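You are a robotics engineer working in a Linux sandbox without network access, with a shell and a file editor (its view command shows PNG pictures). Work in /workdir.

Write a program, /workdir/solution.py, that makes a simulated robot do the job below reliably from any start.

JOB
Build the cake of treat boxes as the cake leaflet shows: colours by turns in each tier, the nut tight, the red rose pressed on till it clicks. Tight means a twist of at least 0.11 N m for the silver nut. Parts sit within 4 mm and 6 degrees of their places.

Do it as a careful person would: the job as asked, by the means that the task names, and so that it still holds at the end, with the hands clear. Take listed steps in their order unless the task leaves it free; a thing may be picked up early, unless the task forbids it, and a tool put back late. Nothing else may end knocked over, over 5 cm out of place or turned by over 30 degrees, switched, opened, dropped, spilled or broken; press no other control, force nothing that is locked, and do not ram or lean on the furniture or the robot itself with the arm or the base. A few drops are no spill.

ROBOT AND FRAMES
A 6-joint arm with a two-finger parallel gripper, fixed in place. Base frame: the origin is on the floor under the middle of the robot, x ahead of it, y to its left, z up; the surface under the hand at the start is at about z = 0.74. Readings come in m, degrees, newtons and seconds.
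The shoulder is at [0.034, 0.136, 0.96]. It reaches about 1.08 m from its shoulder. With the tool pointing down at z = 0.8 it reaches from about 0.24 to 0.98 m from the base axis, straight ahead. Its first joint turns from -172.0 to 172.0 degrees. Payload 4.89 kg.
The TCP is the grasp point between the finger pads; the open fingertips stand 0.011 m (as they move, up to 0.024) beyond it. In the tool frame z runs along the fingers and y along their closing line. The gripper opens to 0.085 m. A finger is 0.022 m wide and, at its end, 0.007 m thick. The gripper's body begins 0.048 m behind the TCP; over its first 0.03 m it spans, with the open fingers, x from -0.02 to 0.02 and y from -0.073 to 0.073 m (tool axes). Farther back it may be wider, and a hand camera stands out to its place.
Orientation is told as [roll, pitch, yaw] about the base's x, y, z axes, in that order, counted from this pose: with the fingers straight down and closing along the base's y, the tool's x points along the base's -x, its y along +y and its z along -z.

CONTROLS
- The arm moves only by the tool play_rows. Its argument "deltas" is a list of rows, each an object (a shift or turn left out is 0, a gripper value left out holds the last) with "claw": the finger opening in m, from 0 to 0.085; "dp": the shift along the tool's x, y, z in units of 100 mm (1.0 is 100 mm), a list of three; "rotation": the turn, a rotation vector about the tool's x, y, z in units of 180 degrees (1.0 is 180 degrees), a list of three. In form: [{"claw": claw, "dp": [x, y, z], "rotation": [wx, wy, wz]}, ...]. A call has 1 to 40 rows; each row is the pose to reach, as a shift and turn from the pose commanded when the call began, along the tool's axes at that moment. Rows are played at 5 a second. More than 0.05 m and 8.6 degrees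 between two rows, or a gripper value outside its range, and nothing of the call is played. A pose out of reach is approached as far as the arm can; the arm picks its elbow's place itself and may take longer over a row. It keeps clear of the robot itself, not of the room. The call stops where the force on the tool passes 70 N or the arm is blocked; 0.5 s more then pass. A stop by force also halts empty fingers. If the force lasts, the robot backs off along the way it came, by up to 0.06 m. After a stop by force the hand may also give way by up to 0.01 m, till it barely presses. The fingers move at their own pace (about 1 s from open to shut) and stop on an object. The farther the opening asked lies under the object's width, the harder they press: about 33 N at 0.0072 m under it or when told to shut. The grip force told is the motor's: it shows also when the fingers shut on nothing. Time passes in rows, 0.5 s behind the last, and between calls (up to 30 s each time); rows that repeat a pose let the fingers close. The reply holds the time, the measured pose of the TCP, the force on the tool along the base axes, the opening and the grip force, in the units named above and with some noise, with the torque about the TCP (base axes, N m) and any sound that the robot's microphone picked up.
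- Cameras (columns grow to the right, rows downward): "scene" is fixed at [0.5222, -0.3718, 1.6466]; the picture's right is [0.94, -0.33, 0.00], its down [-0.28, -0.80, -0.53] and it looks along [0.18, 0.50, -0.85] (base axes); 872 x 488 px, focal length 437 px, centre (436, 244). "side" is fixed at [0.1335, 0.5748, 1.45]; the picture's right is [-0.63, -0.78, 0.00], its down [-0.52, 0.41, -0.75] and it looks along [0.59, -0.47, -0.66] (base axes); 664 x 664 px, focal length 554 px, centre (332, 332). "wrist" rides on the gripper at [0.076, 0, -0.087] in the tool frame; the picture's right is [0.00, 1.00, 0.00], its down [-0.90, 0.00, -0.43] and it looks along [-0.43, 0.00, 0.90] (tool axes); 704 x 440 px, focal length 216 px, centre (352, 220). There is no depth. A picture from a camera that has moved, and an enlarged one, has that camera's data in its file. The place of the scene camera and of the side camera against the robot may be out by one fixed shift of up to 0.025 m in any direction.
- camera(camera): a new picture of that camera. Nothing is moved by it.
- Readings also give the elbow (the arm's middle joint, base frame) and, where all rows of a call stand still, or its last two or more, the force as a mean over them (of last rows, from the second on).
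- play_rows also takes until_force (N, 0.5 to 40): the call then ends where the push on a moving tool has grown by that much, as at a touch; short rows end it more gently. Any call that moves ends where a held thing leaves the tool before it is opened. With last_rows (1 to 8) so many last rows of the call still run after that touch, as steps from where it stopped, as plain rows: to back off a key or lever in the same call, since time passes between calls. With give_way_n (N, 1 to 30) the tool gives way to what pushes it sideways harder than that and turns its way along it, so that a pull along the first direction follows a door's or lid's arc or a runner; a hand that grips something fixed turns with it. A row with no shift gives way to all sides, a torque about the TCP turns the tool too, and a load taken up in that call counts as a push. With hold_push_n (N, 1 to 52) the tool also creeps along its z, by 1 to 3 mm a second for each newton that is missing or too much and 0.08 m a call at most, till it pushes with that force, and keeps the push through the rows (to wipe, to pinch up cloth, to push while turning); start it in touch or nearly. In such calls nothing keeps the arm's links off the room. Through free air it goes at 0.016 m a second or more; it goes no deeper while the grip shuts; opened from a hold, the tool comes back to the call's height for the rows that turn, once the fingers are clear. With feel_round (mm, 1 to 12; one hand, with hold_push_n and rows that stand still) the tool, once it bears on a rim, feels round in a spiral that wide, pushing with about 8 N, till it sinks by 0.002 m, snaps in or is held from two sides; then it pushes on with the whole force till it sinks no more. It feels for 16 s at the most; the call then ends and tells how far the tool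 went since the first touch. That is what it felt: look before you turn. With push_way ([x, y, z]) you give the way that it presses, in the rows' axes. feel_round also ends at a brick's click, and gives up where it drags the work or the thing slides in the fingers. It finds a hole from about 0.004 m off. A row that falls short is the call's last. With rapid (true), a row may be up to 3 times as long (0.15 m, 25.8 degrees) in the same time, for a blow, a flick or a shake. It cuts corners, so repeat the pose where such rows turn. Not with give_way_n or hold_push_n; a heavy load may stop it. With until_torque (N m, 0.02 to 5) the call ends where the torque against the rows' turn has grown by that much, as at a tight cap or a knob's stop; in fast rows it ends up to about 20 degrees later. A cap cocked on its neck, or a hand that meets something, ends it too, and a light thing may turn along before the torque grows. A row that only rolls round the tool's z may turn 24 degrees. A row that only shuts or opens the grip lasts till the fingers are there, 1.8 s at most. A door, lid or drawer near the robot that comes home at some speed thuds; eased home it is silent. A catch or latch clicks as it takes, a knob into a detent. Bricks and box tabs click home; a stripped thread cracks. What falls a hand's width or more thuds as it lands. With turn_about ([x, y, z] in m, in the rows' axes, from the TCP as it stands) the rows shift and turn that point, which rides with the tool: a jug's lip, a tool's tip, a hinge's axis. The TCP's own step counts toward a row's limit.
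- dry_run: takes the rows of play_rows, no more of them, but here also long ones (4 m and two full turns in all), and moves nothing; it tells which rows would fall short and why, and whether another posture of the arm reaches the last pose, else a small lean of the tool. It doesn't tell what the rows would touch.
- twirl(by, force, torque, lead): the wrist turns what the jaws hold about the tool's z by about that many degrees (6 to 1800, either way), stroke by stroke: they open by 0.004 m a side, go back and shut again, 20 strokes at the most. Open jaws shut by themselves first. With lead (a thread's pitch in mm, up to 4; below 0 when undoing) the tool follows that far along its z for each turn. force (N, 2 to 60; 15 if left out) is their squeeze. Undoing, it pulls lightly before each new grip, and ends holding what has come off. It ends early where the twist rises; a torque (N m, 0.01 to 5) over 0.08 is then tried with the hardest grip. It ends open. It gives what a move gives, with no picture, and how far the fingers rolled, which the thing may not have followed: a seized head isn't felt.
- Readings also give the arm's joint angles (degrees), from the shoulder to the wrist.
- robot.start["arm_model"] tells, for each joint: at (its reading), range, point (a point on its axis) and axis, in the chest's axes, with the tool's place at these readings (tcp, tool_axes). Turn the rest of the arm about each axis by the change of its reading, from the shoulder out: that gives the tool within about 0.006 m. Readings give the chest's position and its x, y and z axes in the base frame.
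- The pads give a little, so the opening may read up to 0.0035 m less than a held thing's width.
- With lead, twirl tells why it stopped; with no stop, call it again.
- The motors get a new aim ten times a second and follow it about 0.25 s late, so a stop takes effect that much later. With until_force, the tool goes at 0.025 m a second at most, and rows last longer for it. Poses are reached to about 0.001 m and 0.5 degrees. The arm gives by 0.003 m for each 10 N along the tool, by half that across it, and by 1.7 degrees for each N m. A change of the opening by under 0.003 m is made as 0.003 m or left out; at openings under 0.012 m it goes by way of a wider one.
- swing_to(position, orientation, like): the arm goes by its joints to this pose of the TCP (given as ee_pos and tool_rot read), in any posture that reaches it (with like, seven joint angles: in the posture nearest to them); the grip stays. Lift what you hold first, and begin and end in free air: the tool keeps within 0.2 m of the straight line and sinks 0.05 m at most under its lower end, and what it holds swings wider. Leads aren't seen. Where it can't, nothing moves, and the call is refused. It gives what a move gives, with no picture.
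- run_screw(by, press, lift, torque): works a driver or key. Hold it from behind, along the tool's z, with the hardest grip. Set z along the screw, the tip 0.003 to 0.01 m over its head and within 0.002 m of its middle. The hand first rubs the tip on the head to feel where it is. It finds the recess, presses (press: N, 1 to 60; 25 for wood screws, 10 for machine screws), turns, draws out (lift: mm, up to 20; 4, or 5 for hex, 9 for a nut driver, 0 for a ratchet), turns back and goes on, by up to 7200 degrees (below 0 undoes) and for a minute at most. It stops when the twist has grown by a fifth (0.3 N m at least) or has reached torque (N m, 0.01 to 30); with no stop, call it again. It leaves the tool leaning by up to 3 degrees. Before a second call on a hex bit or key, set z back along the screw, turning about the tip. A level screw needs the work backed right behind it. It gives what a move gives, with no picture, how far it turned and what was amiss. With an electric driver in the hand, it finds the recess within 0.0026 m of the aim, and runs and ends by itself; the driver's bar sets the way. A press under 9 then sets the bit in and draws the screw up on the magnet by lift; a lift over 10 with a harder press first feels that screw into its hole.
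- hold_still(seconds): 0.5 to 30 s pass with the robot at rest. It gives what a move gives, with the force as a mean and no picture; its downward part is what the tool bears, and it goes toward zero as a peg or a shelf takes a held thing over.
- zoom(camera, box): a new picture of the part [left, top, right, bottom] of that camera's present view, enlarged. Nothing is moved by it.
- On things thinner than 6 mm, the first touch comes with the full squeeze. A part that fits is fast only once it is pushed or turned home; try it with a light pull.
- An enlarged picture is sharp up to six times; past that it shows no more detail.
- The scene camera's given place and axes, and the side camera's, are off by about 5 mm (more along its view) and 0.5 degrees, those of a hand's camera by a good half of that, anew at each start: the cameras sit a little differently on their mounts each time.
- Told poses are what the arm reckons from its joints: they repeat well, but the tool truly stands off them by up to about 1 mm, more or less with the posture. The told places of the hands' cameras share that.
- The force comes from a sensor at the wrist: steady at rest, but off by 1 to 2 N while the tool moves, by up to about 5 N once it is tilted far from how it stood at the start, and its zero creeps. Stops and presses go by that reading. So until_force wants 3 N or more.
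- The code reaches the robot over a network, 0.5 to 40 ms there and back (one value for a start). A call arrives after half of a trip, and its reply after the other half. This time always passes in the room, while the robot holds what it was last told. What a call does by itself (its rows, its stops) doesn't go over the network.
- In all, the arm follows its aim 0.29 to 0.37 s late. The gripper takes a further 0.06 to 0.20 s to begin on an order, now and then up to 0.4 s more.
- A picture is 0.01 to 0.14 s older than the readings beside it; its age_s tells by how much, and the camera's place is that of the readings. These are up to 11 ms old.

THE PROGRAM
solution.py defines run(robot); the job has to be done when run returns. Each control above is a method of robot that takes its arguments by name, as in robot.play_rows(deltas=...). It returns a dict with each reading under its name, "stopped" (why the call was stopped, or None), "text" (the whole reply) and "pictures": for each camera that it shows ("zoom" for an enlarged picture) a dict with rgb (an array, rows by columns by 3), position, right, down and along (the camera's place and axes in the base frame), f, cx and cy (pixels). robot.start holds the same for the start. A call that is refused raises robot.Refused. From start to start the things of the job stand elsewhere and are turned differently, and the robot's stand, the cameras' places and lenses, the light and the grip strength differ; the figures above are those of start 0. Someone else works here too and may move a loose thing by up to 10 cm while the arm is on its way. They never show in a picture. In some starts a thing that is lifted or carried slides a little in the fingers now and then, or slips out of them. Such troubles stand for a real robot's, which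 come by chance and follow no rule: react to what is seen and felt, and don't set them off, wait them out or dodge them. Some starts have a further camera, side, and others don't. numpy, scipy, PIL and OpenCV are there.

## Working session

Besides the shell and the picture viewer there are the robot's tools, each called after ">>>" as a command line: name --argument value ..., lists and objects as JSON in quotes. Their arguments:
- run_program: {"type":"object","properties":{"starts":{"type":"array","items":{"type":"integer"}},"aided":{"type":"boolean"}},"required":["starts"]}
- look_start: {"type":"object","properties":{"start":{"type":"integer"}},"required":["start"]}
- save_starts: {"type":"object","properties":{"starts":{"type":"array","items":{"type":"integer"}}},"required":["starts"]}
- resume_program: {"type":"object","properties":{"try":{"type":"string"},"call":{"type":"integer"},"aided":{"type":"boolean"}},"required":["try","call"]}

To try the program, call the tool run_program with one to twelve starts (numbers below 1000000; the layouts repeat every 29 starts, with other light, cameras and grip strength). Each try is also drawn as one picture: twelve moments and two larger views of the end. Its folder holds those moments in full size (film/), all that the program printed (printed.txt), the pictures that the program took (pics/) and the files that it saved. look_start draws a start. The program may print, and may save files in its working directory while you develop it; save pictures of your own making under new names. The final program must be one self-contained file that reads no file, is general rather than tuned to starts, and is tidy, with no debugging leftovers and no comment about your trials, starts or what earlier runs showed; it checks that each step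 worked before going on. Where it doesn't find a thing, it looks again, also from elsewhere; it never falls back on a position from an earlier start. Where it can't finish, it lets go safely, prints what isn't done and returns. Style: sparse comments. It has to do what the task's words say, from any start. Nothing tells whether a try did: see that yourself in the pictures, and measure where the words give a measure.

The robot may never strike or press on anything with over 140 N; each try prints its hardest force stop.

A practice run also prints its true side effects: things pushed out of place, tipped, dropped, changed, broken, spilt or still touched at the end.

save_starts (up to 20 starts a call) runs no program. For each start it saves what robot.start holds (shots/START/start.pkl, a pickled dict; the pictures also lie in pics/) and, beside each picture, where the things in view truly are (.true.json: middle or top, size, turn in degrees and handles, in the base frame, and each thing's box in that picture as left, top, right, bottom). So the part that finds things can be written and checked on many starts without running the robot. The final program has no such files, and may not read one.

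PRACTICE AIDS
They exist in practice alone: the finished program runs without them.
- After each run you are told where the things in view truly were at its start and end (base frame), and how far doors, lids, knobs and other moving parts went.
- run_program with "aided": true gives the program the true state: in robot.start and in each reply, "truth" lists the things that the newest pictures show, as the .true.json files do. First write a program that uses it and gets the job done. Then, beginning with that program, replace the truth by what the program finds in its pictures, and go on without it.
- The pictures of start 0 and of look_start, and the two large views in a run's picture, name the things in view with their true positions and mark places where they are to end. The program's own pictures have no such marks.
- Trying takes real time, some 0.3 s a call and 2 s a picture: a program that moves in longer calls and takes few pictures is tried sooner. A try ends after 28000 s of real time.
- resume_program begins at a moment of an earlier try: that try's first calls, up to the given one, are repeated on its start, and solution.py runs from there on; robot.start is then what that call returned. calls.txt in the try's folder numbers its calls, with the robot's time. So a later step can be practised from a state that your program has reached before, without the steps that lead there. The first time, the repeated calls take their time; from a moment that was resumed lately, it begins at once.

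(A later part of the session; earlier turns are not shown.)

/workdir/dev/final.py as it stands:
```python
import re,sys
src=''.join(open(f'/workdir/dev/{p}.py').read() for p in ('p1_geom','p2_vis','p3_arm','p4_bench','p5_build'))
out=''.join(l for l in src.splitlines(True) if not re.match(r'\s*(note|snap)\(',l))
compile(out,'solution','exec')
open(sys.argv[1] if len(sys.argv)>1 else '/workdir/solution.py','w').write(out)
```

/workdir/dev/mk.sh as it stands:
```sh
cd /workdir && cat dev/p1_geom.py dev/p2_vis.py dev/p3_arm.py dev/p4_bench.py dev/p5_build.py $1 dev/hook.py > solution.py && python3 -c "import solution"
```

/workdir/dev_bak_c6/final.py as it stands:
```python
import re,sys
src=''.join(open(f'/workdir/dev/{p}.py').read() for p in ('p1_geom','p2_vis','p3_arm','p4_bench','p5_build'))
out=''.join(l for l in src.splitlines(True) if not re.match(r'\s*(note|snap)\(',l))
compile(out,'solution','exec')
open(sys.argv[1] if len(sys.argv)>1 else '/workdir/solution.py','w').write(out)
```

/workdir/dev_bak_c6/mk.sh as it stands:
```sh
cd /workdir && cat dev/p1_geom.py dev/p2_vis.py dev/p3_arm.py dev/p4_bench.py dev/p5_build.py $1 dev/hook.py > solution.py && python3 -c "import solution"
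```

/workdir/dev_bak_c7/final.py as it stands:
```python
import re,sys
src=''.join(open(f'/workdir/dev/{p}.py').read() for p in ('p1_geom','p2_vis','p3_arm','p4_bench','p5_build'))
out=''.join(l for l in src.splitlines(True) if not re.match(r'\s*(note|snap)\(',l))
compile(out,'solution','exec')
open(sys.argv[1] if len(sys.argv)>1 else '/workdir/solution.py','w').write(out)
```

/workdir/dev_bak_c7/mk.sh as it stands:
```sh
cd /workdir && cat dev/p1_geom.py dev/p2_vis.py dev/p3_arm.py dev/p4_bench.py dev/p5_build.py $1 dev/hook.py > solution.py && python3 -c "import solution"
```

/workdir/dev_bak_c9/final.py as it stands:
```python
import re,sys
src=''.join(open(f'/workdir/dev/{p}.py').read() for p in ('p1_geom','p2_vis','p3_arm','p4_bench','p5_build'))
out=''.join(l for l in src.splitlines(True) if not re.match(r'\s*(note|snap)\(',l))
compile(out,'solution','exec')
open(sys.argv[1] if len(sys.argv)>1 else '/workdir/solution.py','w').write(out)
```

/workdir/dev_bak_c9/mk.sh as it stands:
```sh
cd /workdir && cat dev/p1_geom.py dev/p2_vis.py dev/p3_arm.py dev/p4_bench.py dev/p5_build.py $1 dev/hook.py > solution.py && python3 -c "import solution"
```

View /workdir/runs/045_start178/film.png

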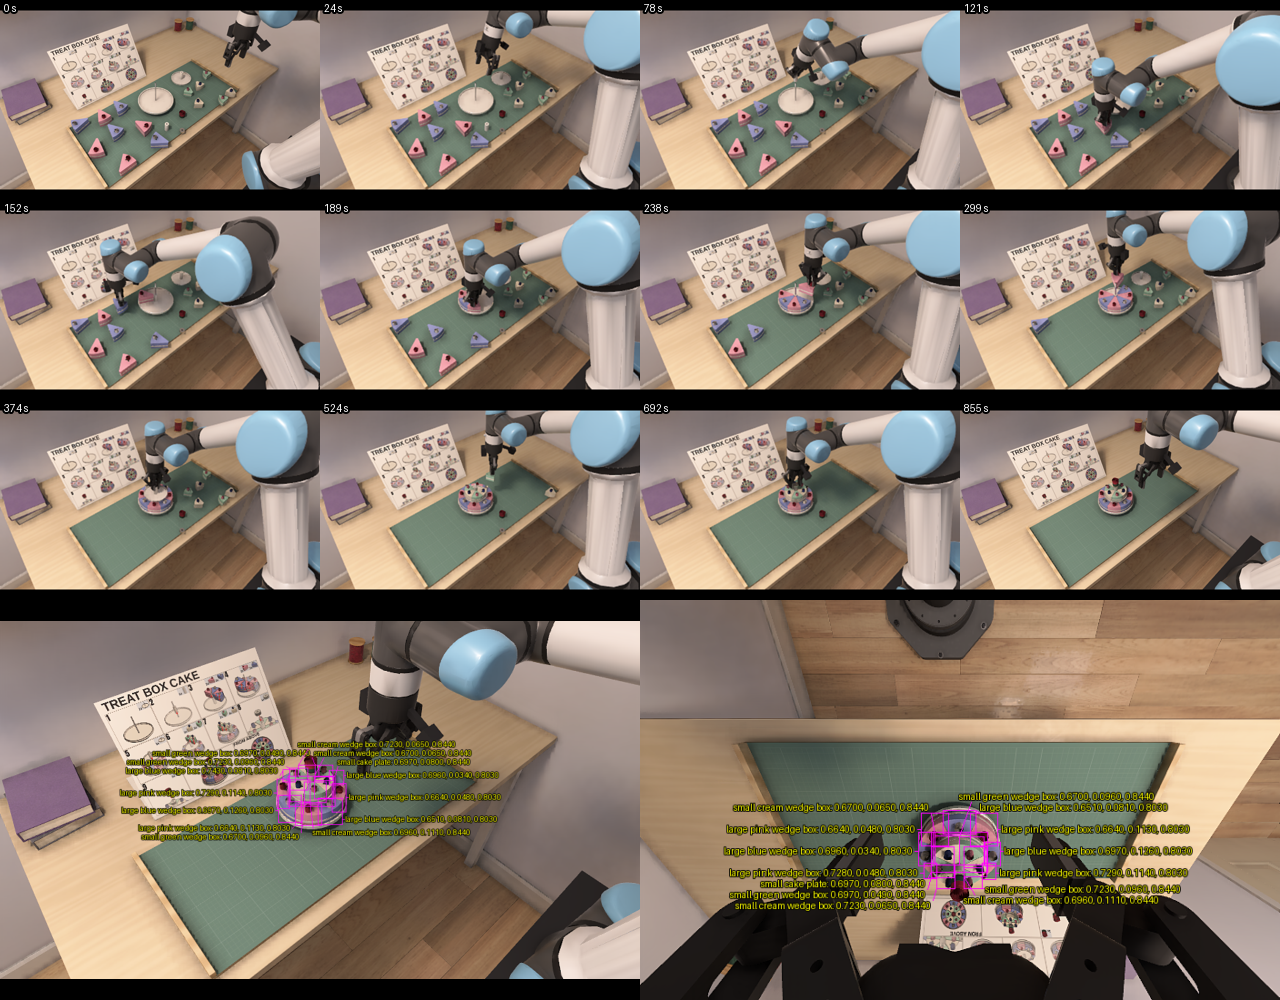

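```bash
cd /workdir && python3 dev/final.py && cp solution.py dev/final_v2.py && wc solution.py && awk 'length>120' solution.py; grep -n "note(\|snap(\|open(\|pickle\|\.force\b" solution.py; python3 -m pyflakes solution.py 2>&1 | head; python3 -c "import solution"; grep -n "#" solution.py | cut -c1-170
```

```text
 1564  9849 77903 solution.py
python3.13: No module named pyflakes
22:# ---------------------------------------------------------------- poses
75:# ---------------------------------------------------------------- shapes
81:        self.hollow = hollow  # the radius and the floor's height of a dish
91:        rows = []  # point, tangent, the two faces, sharp, weight
139:        self.width, self.grip = width, grip  # the width gripped and the fingertips' height
140:        self.ledge = ledge  # the fingers stay above this height
141:        self.orbit = orbit  # a box's origin is this far from the cake's axis; None for round parts
142:        self.patches = {colour: np.array(rows, float) for colour, rows in patches.items()}  # point, normal
148:        self.over = frame(self.height * Z, rot(np.pi * X))  # turns the part upside down
246:# Ranges of log(red / green) and log(blue / green), counted from the mat's colour.
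269:# ---------------------------------------------------------------- seeing
271:MOUNT = frame([76.3 * MM, 0.15 * MM, -86.8 * MM], rot(90 * DEG * Z) @ rot(-25.5 * DEG * X))  # camera in the tool frame
272:CELL = 1 * MM  # a pixel of a plan
273:BINS = 8  # edge directions in a plan
274:DARK = 8  # added to a pixel's values before their logarithm is taken
313:    more = np.float32(-0.15 if colour == "mat" else 0.15) * (logs > BURNT)  # burnt out, a pixel suits any pale part
327:        self.mount = MOUNT  # where the pictures' data put it in the tool frame
328:        self.error = np.eye(4)  # how it truly stands off MOUNT
329:        self.mat = np.zeros(2, np.float32)  # the chroma with which it shows the mat
387:        # Halfway between the logarithm and plain brightness, so that blur shifts an edge little.
633:# ---------------------------------------------------------------- moving
654:        self.biases = [np.zeros(6)]  # the hand camera's account of the tool's pose less the readings'
781:# ---------------------------------------------------------------- the bench
784:PARTS = (PLATE, PINK, BLUE, CREAM, GREEN, ROSE, COLUMN, NUT)  # the plainest to see come first
785:SEATED = 2.8 * MM  # the most that a part's corner may be off its place
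791:NUT_PLACE, ROSE_PLACE = Place(NUT, NUT_SEAT + 6 * MM), Place(ROSE, ROD_TOP - 7 * MM)  # where they first come to rest
881:        off = (apply(pose, place.kind.corners) - apply(goal, place.kind.corners)) * [1, 1, 0.7]  # heights are less sure
951:# ---------------------------------------------------------------- building
953:ROOM = 6 * MM  # between each finger and a part that it is to grip
955:SNUG, TIGHT = 0.08, 0.14  # N m: the nut is spun down to the first, then turned on till it bears the second
956:SLIDES = sorted(itertools.product((0, 6, -6, 14, -14, 24, -24), (0, 4, 8), (0, 8, -8)),  # pitch, drop in mm, spin
992:        self.held = None  # its pose is in the tool frame
995:    # Finding things
1076:            bench.built[place] = felt  # it was felt going down the rod
1124:    # Moving about
1171:    # Picking up
1177:            # The camera makes a box out best from its rounded side.
1304:    # Setting down
1325:        # An upturned part is laid on its side first; a box held from the side is set on its edge, to tip home.
1435:    # The steps of the leaflet
1453:        arm.play([arm.pose @ frame(2 * MM * Z)])  # a light push keeps the cake from turning along
```

>>> run_program --starts '[54,55,56,57,79,80,81,82,83,84]'

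```text
start 54: the program ran to its end; ended at 1119 s after 483 calls; force stops 0; side effects: none; picture: runs/046_start54/film.png
truly, at the start (base frame, m): cake column middle [0.682, 0.177, 0.771], turned -59.0 degrees; small cake plate middle [0.883, -0.195, 0.775], turned -119.0 degrees; large blue wedge box middle [0.878, 0.243, 0.777], turned -173.0 degrees; large pink wedge box middle [0.774, 0.241, 0.777], turned 171.0 degrees; large blue wedge box middle [0.67, 0.242, 0.777], turned -177.0 degrees; large pink wedge box middle [0.878, 0.333, 0.777], turned 176.0 degrees; large blue wedge box middle [0.774, 0.335, 0.777], turned -170.0 degrees; large pink wedge box middle [0.628, 0.384, 0.777], turned -117.0 degrees; large blue wedge box middle [0.903, 0.436, 0.777], turned 74.0 degrees; large pink wedge box middle [0.796, 0.443, 0.777], turned -171.0 degrees; small green wedge box middle [0.74, -0.085, 0.772], turned -173.0 degrees; small cream wedge box middle [0.761, -0.182, 0.772], turned -7.0 degrees; small green wedge box middle [0.757, -0.292, 0.772], turned 131.0 degrees; small cream wedge box middle [0.642, -0.152, 0.772], turned -85.0 degrees; small green wedge box middle [0.589, -0.232, 0.772], turned -21.0 degrees; small cream wedge box middle [0.658, -0.252, 0.772], turned -19.0 degrees
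truly, at the end (base frame, m): cake column middle [0.798, 0.08, 0.797], turned -35.0 degrees; small cake plate middle [0.797, 0.08, 0.844], turned -107.0 degrees; large blue wedge box middle [0.797, 0.126, 0.803], turned 90.0 degrees; large pink wedge box middle [0.829, 0.112, 0.803], turned 44.0 degrees; large blue wedge box middle [0.751, 0.08, 0.803], turned 179.0 degrees; large pink wedge box middle [0.764, 0.112, 0.803], turned 135.0 degrees; large blue wedge box middle [0.797, 0.034, 0.803], turned -91.0 degrees; large pink wedge box middle [0.764, 0.047, 0.803], turned -136.0 degrees; large blue wedge box middle [0.843, 0.08, 0.803], turned 1.0 degrees; large pink wedge box middle [0.83, 0.047, 0.803], turned -45.0 degrees; small green wedge box middle [0.824, 0.095, 0.844], turned 30.0 degrees; small cream wedge box middle [0.771, 0.063, 0.844], turned -150.0 degrees; small green wedge box middle [0.797, 0.048, 0.844], turned -90.0 degrees; small cream wedge box middle [0.797, 0.111, 0.844], turned 89.0 degrees; small green wedge box middle [0.77, 0.097, 0.844], turned 149.0 degrees; small cream wedge box middle [0.824, 0.064, 0.844], turned -30.0 degrees
Trying again: the fingers met something at the column.
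Trying again: the arm was stopped: stopped in row 5: the held thing left the tool; the commanded pose is now the measured one.
Trying again: the arm was stopped: stopped in row 11: the held thing left the tool; the commanded pose is now the measured one.
The nut is tight at 0.19 N m.
The cake is built.

start 55: the program ran to its end; ended at 949 s after 419 calls; force stops 0; side effects: none; picture: runs/046_start55/film.png
truly, at the start (base frame, m): cake column middle [0.54, 0.179, 0.771], turned -101.0 degrees; small cake plate middle [0.806, -0.108, 0.775], turned -86.0 degrees; large blue wedge box middle [0.778, 0.243, 0.777], turned -173.0 degrees; large pink wedge box middle [0.674, 0.241, 0.777], turned 171.0 degrees; large blue wedge box middle [0.57, 0.243, 0.777], turned -177.0 degrees; large pink wedge box middle [0.778, 0.334, 0.777], turned 176.0 degrees; large blue wedge box middle [0.674, 0.336, 0.777], turned -170.0 degrees; large pink wedge box middle [0.513, 0.396, 0.777], turned 8.0 degrees; large blue wedge box middle [0.778, 0.425, 0.777], turned 171.0 degrees; large pink wedge box middle [0.674, 0.427, 0.777], turned -177.0 degrees; small green wedge box middle [0.678, -0.056, 0.772], turned 49.0 degrees; small cream wedge box middle [0.632, -0.182, 0.772], turned -116.0 degrees; small green wedge box middle [0.66, -0.283, 0.772], turned -52.0 degrees; small cream wedge box middle [0.534, -0.084, 0.772], turned 127.0 degrees; small green wedge box middle [0.555, -0.172, 0.772], turned -170.0 degrees; small cream wedge box middle [0.555, -0.26, 0.772], turned -173.0 degrees
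truly, at the end (base frame, m): cake column middle [0.697, 0.08, 0.797], turned -164.0 degrees; small cake plate middle [0.697, 0.081, 0.844], turned -79.0 degrees; large blue wedge box middle [0.651, 0.081, 0.803], turned -180.0 degrees; large pink wedge box middle [0.73, 0.112, 0.803], turned 45.0 degrees; large blue wedge box middle [0.696, 0.034, 0.803], turned -91.0 degrees; large pink wedge box middle [0.665, 0.113, 0.803], turned 135.0 degrees; large blue wedge box middle [0.698, 0.125, 0.803], turned 90.0 degrees; large pink wedge box middle [0.729, 0.048, 0.803], turned -46.0 degrees; large blue wedge box middle [0.742, 0.08, 0.803], turned 0.0 degrees; large pink wedge box middle [0.664, 0.049, 0.803], turned -136.0 degrees; small green wedge box middle [0.724, 0.096, 0.844], turned 29.0 degrees; small cream wedge box middle [0.67, 0.065, 0.844], turned -150.0 degrees; small green wedge box middle [0.697, 0.05, 0.844], turned -91.0 degrees; small cream wedge box middle [0.697, 0.111, 0.844], turned 90.0 degrees; small green wedge box middle [0.67, 0.097, 0.844], turned 150.0 degrees; small cream wedge box middle [0.723, 0.066, 0.844], turned -30.0 degrees
Trying again: the arm was stopped: stopped in row 4: the held thing left the tool; the commanded pose is now the measured one.
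The nut is tight at 0.21 N m.
The cake is built.

start 56: the program ran to its end; ended at 893 s after 401 calls; force stops 0; side effects: none; picture: runs/046_start56/film.png
truly, at the start (base frame, m): cake column middle [0.547, 0.199, 0.771], turned 30.0 degrees; small cake plate middle [0.804, -0.202, 0.775], turned -90.0 degrees; large blue wedge box middle [0.828, 0.143, 0.777], turned -173.0 degrees; large pink wedge box middle [0.73, 0.141, 0.777], turned 86.0 degrees; large blue wedge box middle [0.62, 0.143, 0.777], turned -177.0 degrees; large pink wedge box middle [0.828, 0.234, 0.777], turned 176.0 degrees; large blue wedge box middle [0.641, 0.3, 0.777], turned 87.0 degrees; large pink wedge box middle [0.555, 0.281, 0.777], turned 94.0 degrees; large blue wedge box middle [0.86, 0.323, 0.777], turned 86.0 degrees; large pink wedge box middle [0.77, 0.331, 0.777], turned 114.0 degrees; small green wedge box middle [0.678, -0.2, 0.772], turned 112.0 degrees; small cream wedge box middle [0.69, -0.273, 0.772], turned 171.0 degrees; small green wedge box middle [0.745, -0.342, 0.772], turned -8.0 degrees; small cream wedge box middle [0.591, -0.155, 0.772], turned 9.0 degrees; small green wedge box middle [0.588, -0.279, 0.772], turned 114.0 degrees; small cream wedge box middle [0.639, -0.375, 0.772], turned -33.0 degrees
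truly, at the end (base frame, m): cake column middle [0.747, -0.02, 0.797], turned 14.0 degrees; small cake plate middle [0.747, -0.019, 0.844], turned -79.0 degrees; large blue wedge box middle [0.747, 0.027, 0.803], turned 90.0 degrees; large pink wedge box middle [0.78, 0.014, 0.803], turned 44.0 degrees; large blue wedge box middle [0.701, -0.02, 0.803], turned -180.0 degrees; large pink wedge box middle [0.714, 0.013, 0.803], turned 135.0 degrees; large blue wedge box middle [0.747, -0.066, 0.803], turned -90.0 degrees; large pink wedge box middle [0.715, -0.052, 0.803], turned -135.0 degrees; large blue wedge box middle [0.792, -0.019, 0.803], turned 0.0 degrees; large pink wedge box middle [0.78, -0.052, 0.803], turned -45.0 degrees; small green wedge box middle [0.774, -0.004, 0.844], turned 29.0 degrees; small cream wedge box middle [0.72, -0.035, 0.844], turned -150.0 degrees; small green wedge box middle [0.747, -0.05, 0.844], turned -90.0 degrees; small cream wedge box middle [0.747, 0.012, 0.844], turned 89.0 degrees; small green wedge box middle [0.719, -0.004, 0.844], turned 150.0 degrees; small cream wedge box middle [0.773, -0.034, 0.844], turned -31.0 degrees
The nut is tight at 0.17 N m.
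The cake is built.

start 57: the program ran to its end; ended at 854 s after 386 calls; force stops 0; side effects: none; picture: runs/046_start57/film.png
truly, at the start (base frame, m): cake column middle [0.538, 0.041, 0.771], turned -172.0 degrees; small cake plate middle [0.815, -0.277, 0.775], turned -97.0 degrees; large blue wedge box middle [0.828, 0.143, 0.777], turned -173.0 degrees; large pink wedge box middle [0.724, 0.141, 0.777], turned 171.0 degrees; large blue wedge box middle [0.62, 0.143, 0.777], turned -177.0 degrees; large pink wedge box middle [0.828, 0.234, 0.777], turned 176.0 degrees; large blue wedge box middle [0.724, 0.236, 0.777], turned -170.0 degrees; large pink wedge box middle [0.57, 0.241, 0.777], turned -136.0 degrees; large blue wedge box middle [0.842, 0.343, 0.777], turned -179.0 degrees; large pink wedge box middle [0.748, 0.324, 0.777], turned 12.0 degrees; small green wedge box middle [0.69, -0.184, 0.772], turned -173.0 degrees; small cream wedge box middle [0.697, -0.284, 0.772], turned 167.0 degrees; small green wedge box middle [0.69, -0.361, 0.772], turned -177.0 degrees; small cream wedge box middle [0.524, -0.166, 0.769], turned -119.0 degrees; small green wedge box middle [0.549, -0.281, 0.772], turned 97.0 degrees; small cream wedge box middle [0.6, -0.386, 0.772], turned -160.0 degrees
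truly, at the end (base frame, m): cake column middle [0.747, -0.02, 0.797], turned -175.0 degrees; small cake plate middle [0.748, -0.02, 0.844], turned -85.0 degrees; large blue wedge box middle [0.748, 0.026, 0.803], turned 90.0 degrees; large pink wedge box middle [0.779, 0.012, 0.803], turned 45.0 degrees; large blue wedge box middle [0.701, -0.02, 0.803], turned -180.0 degrees; large pink wedge box middle [0.715, 0.012, 0.803], turned 135.0 degrees; large blue wedge box middle [0.747, -0.066, 0.803], turned -90.0 degrees; large pink wedge box middle [0.714, -0.052, 0.803], turned -135.0 degrees; large blue wedge box middle [0.793, -0.02, 0.803], turned 0.0 degrees; large pink wedge box middle [0.78, -0.052, 0.803], turned -45.0 degrees; small green wedge box middle [0.775, -0.004, 0.844], turned 30.0 degrees; small cream wedge box middle [0.748, 0.011, 0.844], turned 90.0 degrees; small green wedge box middle [0.748, -0.05, 0.844], turned -90.0 degrees; small cream wedge box middle [0.774, -0.035, 0.844], turned -31.0 degrees; small green wedge box middle [0.722, -0.005, 0.844], turned 150.0 degrees; small cream wedge box middle [0.72, -0.036, 0.844], turned -151.0 degrees
The nut is tight at 0.17 N m.
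The cake is built.

start 79: the program ran to its end; ended at 1081 s after 501 calls; force stops 1, the hardest at 70 N; side effects: none; picture: runs/046_start79/film.png
truly, at the start (base frame, m): cake column middle [0.463, 0.131, 0.771], turned -32.0 degrees; small cake plate middle [0.695, -0.246, 0.775], turned -174.0 degrees; large blue wedge box middle [0.746, 0.196, 0.777], turned -85.0 degrees; large pink wedge box middle [0.624, 0.191, 0.777], turned 171.0 degrees; large blue wedge box middle [0.52, 0.193, 0.777], turned -177.0 degrees; large pink wedge box middle [0.728, 0.284, 0.777], turned 176.0 degrees; large blue wedge box middle [0.624, 0.286, 0.777], turned -170.0 degrees; large pink wedge box middle [0.484, 0.314, 0.777], turned -60.0 degrees; large blue wedge box middle [0.783, 0.393, 0.777], turned -148.0 degrees; large pink wedge box middle [0.624, 0.377, 0.777], turned -177.0 degrees; small green wedge box middle [0.59, -0.134, 0.772], turned -173.0 degrees; small cream wedge box middle [0.531, -0.206, 0.772], turned -104.0 degrees; small green wedge box middle [0.59, -0.311, 0.772], turned -177.0 degrees; small cream wedge box middle [0.453, -0.092, 0.772], turned 171.0 degrees; small green wedge box middle [0.446, -0.205, 0.772], turned 105.0 degrees; small cream wedge box middle [0.454, -0.293, 0.772], turned 168.0 degrees
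truly, at the end (base frame, m): cake column middle [0.647, 0.03, 0.797], turned -103.0 degrees; small cake plate middle [0.647, 0.031, 0.844], turned -153.0 degrees; large blue wedge box middle [0.646, 0.076, 0.803], turned 90.0 degrees; large pink wedge box middle [0.679, 0.064, 0.803], turned 45.0 degrees; large blue wedge box middle [0.601, 0.029, 0.803], turned -180.0 degrees; large pink wedge box middle [0.615, -0.003, 0.803], turned -135.0 degrees; large blue wedge box middle [0.647, -0.016, 0.803], turned -90.0 degrees; large pink wedge box middle [0.614, 0.063, 0.803], turned 134.0 degrees; large blue wedge box middle [0.693, 0.031, 0.803], turned 0.0 degrees; large pink wedge box middle [0.68, -0.001, 0.803], turned -45.0 degrees; small green wedge box middle [0.675, 0.046, 0.844], turned 30.0 degrees; small cream wedge box middle [0.621, 0.015, 0.844], turned -150.0 degrees; small green wedge box middle [0.648, -0.001, 0.844], turned -88.0 degrees; small cream wedge box middle [0.648, 0.062, 0.844], turned 87.0 degrees; small green wedge box middle [0.62, 0.047, 0.844], turned 150.0 degrees; small cream wedge box middle [0.675, 0.015, 0.844], turned -30.0 degrees
Trying again: the large pink box does not sit in its place.
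Trying again: the arm was stopped: stopped in row 11: the held thing left the tool; the commanded pose is now the measured one.
Trying again: no silver nut could be found and picked up.
Trying again: the arm was stopped: stopped in row 23: the force on the tool passed its limit at 70 N (the readings are from after the stop); the commanded pose is now the measured one.
Trying again: no silver nut could be found and picked up.
Not done: the nut, tightening the nut, the rose.

start 80: the program ran to its end; ended at 930 s after 407 calls; force stops 0; side effects: none; picture: runs/046_start80/film.png
truly, at the start (base frame, m): cake column middle [0.438, 0.297, 0.771], turned -85.0 degrees; small cake plate middle [0.704, -0.052, 0.775], turned -90.0 degrees; large blue wedge box middle [0.728, 0.293, 0.777], turned -173.0 degrees; large pink wedge box middle [0.624, 0.291, 0.777], turned 171.0 degrees; large blue wedge box middle [0.52, 0.292, 0.777], turned -177.0 degrees; large pink wedge box middle [0.728, 0.383, 0.777], turned 176.0 degrees; large blue wedge box middle [0.624, 0.385, 0.777], turned -170.0 degrees; large pink wedge box middle [0.472, 0.431, 0.777], turned 33.0 degrees; large blue wedge box middle [0.728, 0.475, 0.777], turned 171.0 degrees; large pink wedge box middle [0.607, 0.477, 0.777], turned 166.0 degrees; small green wedge box middle [0.562, -0.049, 0.772], turned -68.0 degrees; small cream wedge box middle [0.59, -0.124, 0.772], turned 171.0 degrees; small green wedge box middle [0.619, -0.245, 0.772], turned 75.0 degrees; small cream wedge box middle [0.415, -0.09, 0.766], turned 46.0 degrees; small green wedge box middle [0.515, -0.138, 0.772], turned 55.0 degrees; small cream wedge box middle [0.509, -0.226, 0.772], turned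 11.0 degrees
truly, at the end (base frame, m): cake column middle [0.647, 0.13, 0.797], turned -114.0 degrees; small cake plate middle [0.648, 0.13, 0.844], turned -72.0 degrees; large blue wedge box middle [0.647, 0.175, 0.803], turned 90.0 degrees; large pink wedge box middle [0.679, 0.163, 0.803], turned 45.0 degrees; large blue wedge box middle [0.601, 0.13, 0.803], turned 179.0 degrees; large pink wedge box middle [0.615, 0.162, 0.803], turned 135.0 degrees; large blue wedge box middle [0.647, 0.084, 0.803], turned -90.0 degrees; large pink wedge box middle [0.615, 0.097, 0.803], turned -135.0 degrees; large blue wedge box middle [0.693, 0.13, 0.803], turned 0.0 degrees; large pink wedge box middle [0.679, 0.097, 0.803], turned -45.0 degrees; small green wedge box middle [0.675, 0.146, 0.844], turned 30.0 degrees; small cream wedge box middle [0.646, 0.161, 0.844], turned 90.0 degrees; small green wedge box middle [0.647, 0.099, 0.844], turned -91.0 degrees; small cream wedge box middle [0.674, 0.114, 0.844], turned -31.0 degrees; small green wedge box middle [0.621, 0.145, 0.844], turned 149.0 degrees; small cream wedge box middle [0.62, 0.114, 0.844], turned -150.0 degrees
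The nut is tight at 0.18 N m.
The cake is built.

start 81: the program ran to its end; ended at 883 s after 384 calls; force stops 0; side effects: none; picture: runs/046_start81/film.png
truly, at the start (base frame, m): cake column middle [0.586, 0.26, 0.771], turned -92.0 degrees; small cake plate middle [0.754, -0.152, 0.775], turned -90.0 degrees; large blue wedge box middle [0.778, 0.193, 0.777], turned -173.0 degrees; large pink wedge box middle [0.674, 0.191, 0.777], turned 171.0 degrees; large blue wedge box middle [0.51, 0.208, 0.777], turned -14.0 degrees; large pink wedge box middle [0.778, 0.283, 0.777], turned 176.0 degrees; large blue wedge box middle [0.674, 0.285, 0.777], turned -170.0 degrees; large pink wedge box middle [0.527, 0.358, 0.777], turned -86.0 degrees; large blue wedge box middle [0.778, 0.375, 0.777], turned 171.0 degrees; large pink wedge box middle [0.674, 0.376, 0.777], turned -177.0 degrees; small green wedge box middle [0.64, -0.135, 0.772], turned -173.0 degrees; small cream wedge box middle [0.64, -0.224, 0.772], turned 171.0 degrees; small green wedge box middle [0.712, -0.305, 0.772], turned 65.0 degrees; small cream wedge box middle [0.558, -0.089, 0.772], turned -131.0 degrees; small green wedge box middle [0.485, -0.267, 0.772], turned 30.0 degrees; small cream wedge box middle [0.615, -0.306, 0.772], turned 118.0 degrees
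truly, at the end (base frame, m): cake column middle [0.697, 0.031, 0.797], turned -111.0 degrees; small cake plate middle [0.697, 0.031, 0.844], turned -71.0 degrees; large blue wedge box middle [0.697, 0.077, 0.803], turned 90.0 degrees; large pink wedge box middle [0.729, 0.064, 0.803], turned 45.0 degrees; large blue wedge box middle [0.651, 0.03, 0.803], turned 179.0 degrees; large pink wedge box middle [0.664, 0.063, 0.803], turned 134.0 degrees; large blue wedge box middle [0.697, -0.015, 0.803], turned -90.0 degrees; large pink wedge box middle [0.665, -0.003, 0.803], turned -135.0 degrees; large blue wedge box middle [0.743, 0.031, 0.803], turned 0.0 degrees; large pink wedge box middle [0.73, -0.002, 0.803], turned -46.0 degrees; small green wedge box middle [0.724, 0.047, 0.844], turned 30.0 degrees; small cream wedge box middle [0.67, 0.014, 0.844], turned -150.0 degrees; small green wedge box middle [0.698, 0.0, 0.844], turned -90.0 degrees; small cream wedge box middle [0.698, 0.062, 0.844], turned 90.0 degrees; small green wedge box middle [0.67, 0.046, 0.844], turned 150.0 degrees; small cream wedge box middle [0.724, 0.016, 0.844], turned -32.0 degrees
The nut is tight at 0.19 N m.
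The cake is built.

start 82: the program ran to its end; ended at 860 s after 379 calls; force stops 0; side effects: none; picture: runs/046_start82/film.png
truly, at the start (base frame, m): cake column middle [0.479, 0.014, 0.771], turned 158.0 degrees; small cake plate middle [0.726, -0.36, 0.775], turned -157.0 degrees; large blue wedge box middle [0.765, 0.087, 0.777], turned -23.0 degrees; large pink wedge box middle [0.624, 0.091, 0.777], turned 171.0 degrees; large blue wedge box middle [0.48, 0.082, 0.777], turned -158.0 degrees; large pink wedge box middle [0.728, 0.184, 0.777], turned 176.0 degrees; large blue wedge box middle [0.624, 0.186, 0.777], turned -170.0 degrees; large pink wedge box middle [0.516, 0.174, 0.777], turned 3.0 degrees; large blue wedge box middle [0.728, 0.275, 0.777], turned 171.0 degrees; large pink wedge box middle [0.574, 0.281, 0.777], turned -146.0 degrees; small green wedge box middle [0.59, -0.234, 0.772], turned -173.0 degrees; small cream wedge box middle [0.608, -0.34, 0.772], turned -65.0 degrees; small green wedge box middle [0.59, -0.411, 0.772], turned -177.0 degrees; small cream wedge box middle [0.512, -0.267, 0.772], turned -24.0 degrees; small green wedge box middle [0.429, -0.303, 0.771], turned 122.0 degrees; small cream wedge box middle [0.483, -0.385, 0.772], turned -93.0 degrees
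truly, at the end (base frame, m): cake column middle [0.647, -0.069, 0.797], turned -157.0 degrees; small cake plate middle [0.647, -0.07, 0.844], turned -138.0 degrees; large blue wedge box middle [0.648, -0.024, 0.803], turned 90.0 degrees; large pink wedge box middle [0.679, -0.038, 0.803], turned 45.0 degrees; large blue wedge box middle [0.601, -0.07, 0.803], turned 180.0 degrees; large pink wedge box middle [0.614, -0.102, 0.803], turned -135.0 degrees; large blue wedge box middle [0.646, -0.115, 0.803], turned -90.0 degrees; large pink wedge box middle [0.615, -0.037, 0.803], turned 135.0 degrees; large blue wedge box middle [0.692, -0.07, 0.803], turned 0.0 degrees; large pink wedge box middle [0.678, -0.103, 0.803], turned -45.0 degrees; small green wedge box middle [0.673, -0.054, 0.844], turned 30.0 degrees; small cream wedge box middle [0.621, -0.085, 0.844], turned -150.0 degrees; small green wedge box middle [0.621, -0.055, 0.844], turned 150.0 degrees; small cream wedge box middle [0.647, -0.039, 0.844], turned 90.0 degrees; small green wedge box middle [0.647, -0.1, 0.844], turned -90.0 degrees; small cream wedge box middle [0.674, -0.084, 0.844], turned -31.0 degrees
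The nut is tight at 0.24 N m.
The cake is built.

start 83: the program ran to its end; ended at 876 s after 397 calls; force stops 0; side effects: none; picture: runs/046_start83/film.png
truly, at the start (base frame, m): cake column middle [0.682, 0.177, 0.771], turned -59.0 degrees; small cake plate middle [0.883, -0.195, 0.775], turned -119.0 degrees; large blue wedge box middle [0.878, 0.243, 0.777], turned -173.0 degrees; large pink wedge box middle [0.774, 0.241, 0.777], turned 171.0 degrees; large blue wedge box middle [0.67, 0.242, 0.777], turned -177.0 degrees; large pink wedge box middle [0.878, 0.333, 0.777], turned 176.0 degrees; large blue wedge box middle [0.774, 0.335, 0.777], turned -170.0 degrees; large pink wedge box middle [0.628, 0.384, 0.777], turned -117.0 degrees; large blue wedge box middle [0.903, 0.436, 0.777], turned 74.0 degrees; large pink wedge box middle [0.796, 0.443, 0.777], turned -171.0 degrees; small green wedge box middle [0.74, -0.085, 0.772], turned -173.0 degrees; small cream wedge box middle [0.761, -0.182, 0.772], turned -7.0 degrees; small green wedge box middle [0.757, -0.292, 0.772], turned 131.0 degrees; small cream wedge box middle [0.642, -0.152, 0.772], turned -85.0 degrees; small green wedge box middle [0.589, -0.232, 0.772], turned -21.0 degrees; small cream wedge box middle [0.658, -0.252, 0.772], turned -19.0 degrees
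truly, at the end (base frame, m): cake column middle [0.797, 0.08, 0.797], turned -67.0 degrees; small cake plate middle [0.797, 0.08, 0.844], turned -100.0 degrees; large blue wedge box middle [0.798, 0.126, 0.803], turned 90.0 degrees; large pink wedge box middle [0.83, 0.112, 0.803], turned 45.0 degrees; large blue wedge box middle [0.751, 0.079, 0.803], turned 180.0 degrees; large pink wedge box middle [0.765, 0.112, 0.803], turned 135.0 degrees; large blue wedge box middle [0.797, 0.034, 0.803], turned -90.0 degrees; large pink wedge box middle [0.764, 0.047, 0.803], turned -135.0 degrees; large blue wedge box middle [0.843, 0.08, 0.803], turned 1.0 degrees; large pink wedge box middle [0.83, 0.047, 0.803], turned -45.0 degrees; small green wedge box middle [0.824, 0.095, 0.844], turned 30.0 degrees; small cream wedge box middle [0.77, 0.065, 0.844], turned -150.0 degrees; small green wedge box middle [0.797, 0.049, 0.844], turned -90.0 degrees; small cream wedge box middle [0.797, 0.111, 0.844], turned 90.0 degrees; small green wedge box middle [0.771, 0.095, 0.844], turned 149.0 degrees; small cream wedge box middle [0.823, 0.064, 0.844], turned -30.0 degrees
The nut is tight at 0.17 N m.
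The cake is built.

start 84: the program ran to its end; ended at 846 s after 381 calls; force stops 0; side effects: none; picture: runs/046_start84/film.png
truly, at the start (base frame, m): cake column middle [0.54, 0.179, 0.771], turned -101.0 degrees; small cake plate middle [0.806, -0.108, 0.775], turned -86.0 degrees; large blue wedge box middle [0.778, 0.243, 0.777], turned -173.0 degrees; large pink wedge box middle [0.674, 0.241, 0.777], turned 171.0 degrees; large blue wedge box middle [0.57, 0.243, 0.777], turned -177.0 degrees; large pink wedge box middle [0.778, 0.334, 0.777], turned 176.0 degrees; large blue wedge box middle [0.674, 0.336, 0.777], turned -170.0 degrees; large pink wedge box middle [0.513, 0.396, 0.777], turned 8.0 degrees; large blue wedge box middle [0.778, 0.425, 0.777], turned 171.0 degrees; large pink wedge box middle [0.674, 0.427, 0.777], turned -177.0 degrees; small green wedge box middle [0.678, -0.056, 0.772], turned 49.0 degrees; small cream wedge box middle [0.632, -0.182, 0.772], turned -116.0 degrees; small green wedge box middle [0.66, -0.283, 0.772], turned -52.0 degrees; small cream wedge box middle [0.534, -0.084, 0.772], turned 127.0 degrees; small green wedge box middle [0.555, -0.172, 0.772], turned -170.0 degrees; small cream wedge box middle [0.555, -0.26, 0.772], turned -173.0 degrees
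truly, at the end (base frame, m): cake column middle [0.697, 0.081, 0.797], turned -172.0 degrees; small cake plate middle [0.696, 0.08, 0.844], turned -70.0 degrees; large blue wedge box middle [0.696, 0.127, 0.803], turned 89.0 degrees; large pink wedge box middle [0.73, 0.114, 0.803], turned 45.0 degrees; large blue wedge box middle [0.651, 0.081, 0.803], turned 180.0 degrees; large pink wedge box middle [0.664, 0.113, 0.803], turned 135.0 degrees; large blue wedge box middle [0.697, 0.033, 0.803], turned -90.0 degrees; large pink wedge box middle [0.665, 0.048, 0.803], turned -135.0 degrees; large blue wedge box middle [0.744, 0.081, 0.803], turned 1.0 degrees; large pink wedge box middle [0.731, 0.049, 0.803], turned -45.0 degrees; small green wedge box middle [0.724, 0.096, 0.844], turned 30.0 degrees; small cream wedge box middle [0.669, 0.064, 0.844], turned -150.0 degrees; small green wedge box middle [0.697, 0.049, 0.844], turned -91.0 degrees; small cream wedge box middle [0.696, 0.111, 0.844], turned 90.0 degrees; small green wedge box middle [0.669, 0.096, 0.844], turned 150.0 degrees; small cream wedge box middle [0.724, 0.065, 0.844], turned -29.0 degrees
The nut is tight at 0.22 N m.
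The cake is built.
```

View /workdir/runs/046_start79/film.png

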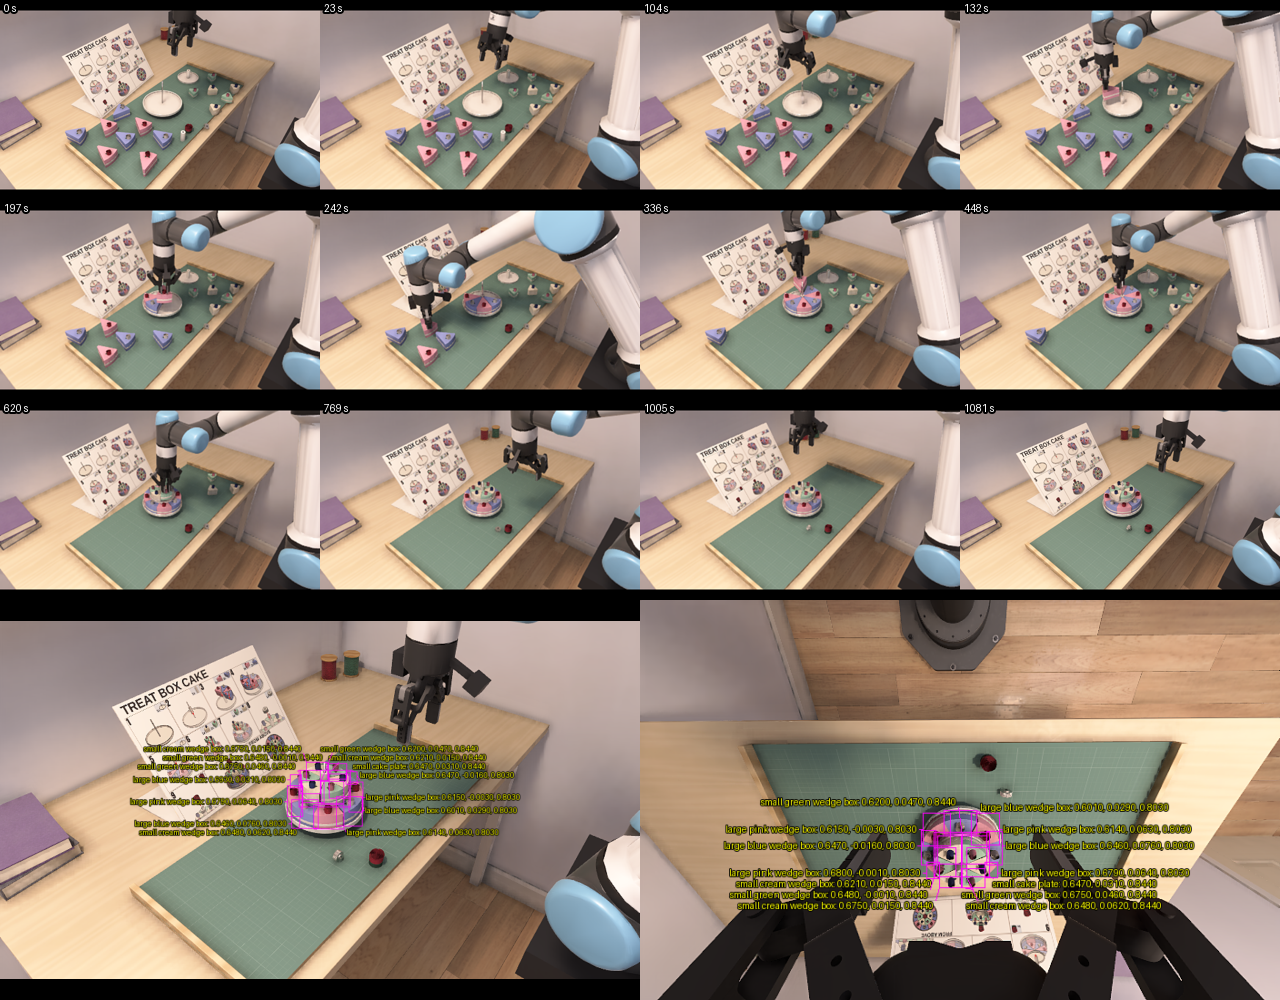

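```bash
cd /workdir; ls runs/046_start79 runs/046_start79/film; ls runs/046_start79/pics | wc -l; head -c 1500 runs/046_start79/calls.txt; echo; grep -n "stop" runs/046_start79/calls.txt | cut -c1-250 | tail -30
```

```text
runs/046_start79:
calls.txt
film
film.png
pics
printed.txt
solution.py

runs/046_start79/film:
00_0s.png
01_23s.png
02_104s.png
03_132s.png
04_197s.png
05_242s.png
06_336s.png
07_448s.png
08_620s.png
09_769s.png
10_1005s.png
11_1081s.png
376
1 1.7 s play_rows
2 1.7 s camera
3 4.0 s play_rows
4 4.0 s zoom
5 6.2 s play_rows
6 6.3 s zoom
7 8.1 s play_rows
8 8.1 s zoom
9 10.4 s play_rows
10 10.4 s zoom
11 12.6 s play_rows
12 12.7 s zoom
13 14.5 s play_rows
14 14.5 s zoom
15 17.8 s play_rows
16 17.8 s zoom
17 23.4 s play_rows
18 23.5 s zoom
19 26.8 s play_rows
20 28.6 s play_rows
21 31.8 s play_rows
22 33.4 s play_rows
23 66.2 s play_rows
24 66.3 s zoom
25 70.9 s play_rows
26 70.9 s zoom
27 73.5 s play_rows
28 75.3 s play_rows
29 77.3 s play_rows
30 77.4 s zoom
31 82.3 s play_rows
32 82.3 s zoom
33 82.3 s zoom
34 83.4 s play_rows
35 85.7 s play_rows
36 93.7 s play_rows
37 96.1 s play_rows
38 97.3 s play_rows
39 98.6 s play_rows
40 104.1 s play_rows
41 104.1 s zoom
42 110.7 s play_rows
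43 110.7 s zoom
44 116.0 s play_rows
45 116.0 s zoom
46 118.8 s play_rows
47 118.8 s zoom
48 121.3 s play_rows
49 123.1 s play_rows
50 125.2 s play_rows
51 125.2 s zoom
52 130.5 s play_rows
53 130.5 s zoom
54 131.7 s play_rows
55 134.6 s play_rows
56 137.0 s play_rows
57 137.0 s zoom
58 138.1 s play_rows
59 139.3 s play_rows
60 139.3 s zoom
61 145.0 s play_rows
62 149.6 s play_rows
63 149.7 s zoom
64 152.2 s play_rows
65 152.2 s zoom
66 154.9 s play_rows
67 157.0 s play_rows
68 159.0 s play_rows
69 159.0 s zoom
70 165.1 s play_rows
71 166.9 s play_rows
72 166.9 s zoom
73 168.2 s play_rows
74 171.2 s play_rows
75 173.0 s play_rows
76 173.0 s zoom
77 174.1 s play_rows
78 175.3 s play_rows
79 175.3 s zoom
80 181.2 s play_rows
81 181.2 s zoo
```

```bash
cd /workdir && sh dev/mk.sh; ls runs/046_start79/pics | tail -150 | tr '\n' ' '; sed -n 355,501p runs/046_start79/calls.txt | awk '{printf "%s:%s:%s ", $1,$2,substr($4,1,1)}'
```

```text
355_zoom.json 355_zoom.png 359_zoom.json 359_zoom.png 361_zoom.json 361_zoom.png 365_zoom.json 365_zoom.png 368_zoom.json 368_zoom.png 371_zoom.json 371_zoom.png 373_zoom.json 373_zoom.png 377_zoom.json 377_zoom.png 379_zoom.json 379_zoom.png 383_zoom.json 383_zoom.png 386_zoom.json 386_zoom.png 388_zoom.json 388_zoom.png 390_zoom.json 390_zoom.png 395_zoom.json 395_zoom.png 397_zoom.json 397_zoom.png 401_zoom.json 401_zoom.png 404_zoom.json 404_zoom.png 407_zoom.json 407_zoom.png 409_zoom.json 409_zoom.png 412_zoom.json 412_zoom.png 414_zoom.json 414_zoom.png 416_zoom.json 416_zoom.png 420_zoom.json 420_zoom.png 426_zoom.json 426_zoom.png 428_zoom.json 428_zoom.png 432_zoom.json 432_zoom.png 435_zoom.json 435_zoom.png 437_zoom.json 437_zoom.png 439_zoom.json 439_zoom.png 442_zoom.json 442_zoom.png 444_zoom.json 444_zoom.png 448_zoom.json 448_zoom.png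 450_zoom.json 450_zoom.png 456_zoom.json 456_zoom.png 458_zoom.json 458_zoom.png 460_zoom.json 460_zoom.png 463_zoom.json 463_zoom.png 465_zoom.json 465_zoom.png 467_zoom.json 467_zoom.png 469_zoom.json 469_zoom.png 471_zoom.json 471_zoom.png 476_zoom.json 476_zoom.png 478_zoom.json 478_zoom.png 480_zoom.json 480_zoom.png 482_zoom.json 482_zoom.png 485_zoom.json 485_zoom.png 487_zoom.json 487_zoom.png 489_zoom.json 489_zoom.png 491_zoom.json 491_zoom.png 493_zoom.json 493_zoom.png 495_zoom.json 495_zoom.png 498_zoom.json 498_zoom.png 500_zoom.json 500_zoom.png 502_zoom.json 502_zoom.png 504_zoom.json 504_zoom.png 510_zoom.json 510_zoom.png 512_zoom.json 512_zoom.png 514_zoom.json 514_zoom.png 516_zoom.json 516_zoom.png 518_zoom.json 518_zoom.png 521_zoom.json 521_zoom.png 523_zoom.json 523_zoom.png 525_zoom.json 525_zoom.png 527_zoom.json 527_zoom.png 529_zoom.json 529_zoom.png 531_zoom.json 531_zoom.png 533_zoom.json 533_zoom.png 535_zoom.json 535_zoom.png 538_zoom.json 538_zoom.png 540_zoom.json 540_zoom.png 542_zoom.json 542_zoom.png 544_zoom.json 544_zoom.png 546_zoom.json 546_zoom.png 548_zoom.json 548_zoom.png 550_zoom.json 550_zoom.png 355:698.5:z 356:699.7:p 357:702.4:p 358:704.4:p 359:704.4:z 360:705.5:p 361:706.7:p 362:706.7:z 363:713.6:p 364:716.4:p 365:716.4:z 366:722.9:p 367:723.0:z 368:728.3:p 369:728.3:z 370:732.9:p 371:732.9:z 372:738.3:p 373:738.4:z 374:741.0:p 375:742.3:p 376:744.3:p 377:744.3:z 378:747.3:p 379:748.8:h 380:750.0:p 381:751.5:p 382:756.1:p 383:756.2:z 384:762.7:p 385:762.7:z 386:768.7:p 387:770.1:p 388:770.1:z 389:776.3:p 390:777.9:p 391:777.9:z 392:782.4:p 393:782.4:z 394:808.7:p 395:808.8:z 396:813.3:p 397:813.3:z 398:821.4:p 399:821.4:z 400:823.9:p 401:825.8:p 402:827.8:p 403:827.8:z 404:834.8:p 405:834.8:z 406:836.2:p 407:838.3:p 408:839.5:p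 409:840.7:p 410:843.9:p 411:843.9:z 412:848.4:p 413:848.4:z 414:854.6:p 415:854.7:z 416:859.2:p 417:859.2:z 418:865.5:p 419:865.6:z 420:870.1:p 421:870.1:z 422:876.4:p 423:876.4:z 424:881.0:p 425:881.0:z 426:884.2:h 427:885.4:p 428:886.8:p 429:889.9:p 430:889.9:z 431:896.4:p 432:896.4:z 433:900.6:p 434:900.6:z 435:903.7:p 436:903.8:z 437:906.4:p 438:906.5:z 439:909.5:p 440:909.6:z 441:912.6:p 442:912.7:z 443:915.3:p 444:915.4:z 445:943.3:p 446:943.3:z 447:947.9:p 448:947.9:z 449:954.3:p 450:954.3:z 451:959.3:p 452:959.3:z 453:965.5:p 454:965.5:z 455:970.5:p 456:970.5:z 457:976.9:p 458:978.4:h 459:979.8:p 460:981.0:p 461:985.4:p 462:985.4:z 463:991.9:p 464:991.9:z 465:996.1:p 466:996.2:z 467:999.3:p 468:999.3:z 469:1002.0:p 470:1002.0:z 471:1005.1:p 472:1005.1:z 473:1008.2:p 474:1008.2:z 475:1010.9:p 476:1010.9:z 477:1044.0:p 478:1044.0:z 479:1046.2:p 480:1046.2:z 481:1048.6:p 482:1048.6:z 483:1053.4:p 484:1053.4:z 485:1056.2:p 486:1056.2:z 487:1059.2:p 488:1059.2:z 489:1064.1:p 490:1064.2:z 491:1066.6:p 492:1066.7:z 493:1069.2:p 494:1069.3:z 495:1073.1:p 496:1073.1:z 497:1075.3:p 498:1075.3:z 499:1077.7:p 500:1077.8:z 501:1080.8:p 
```

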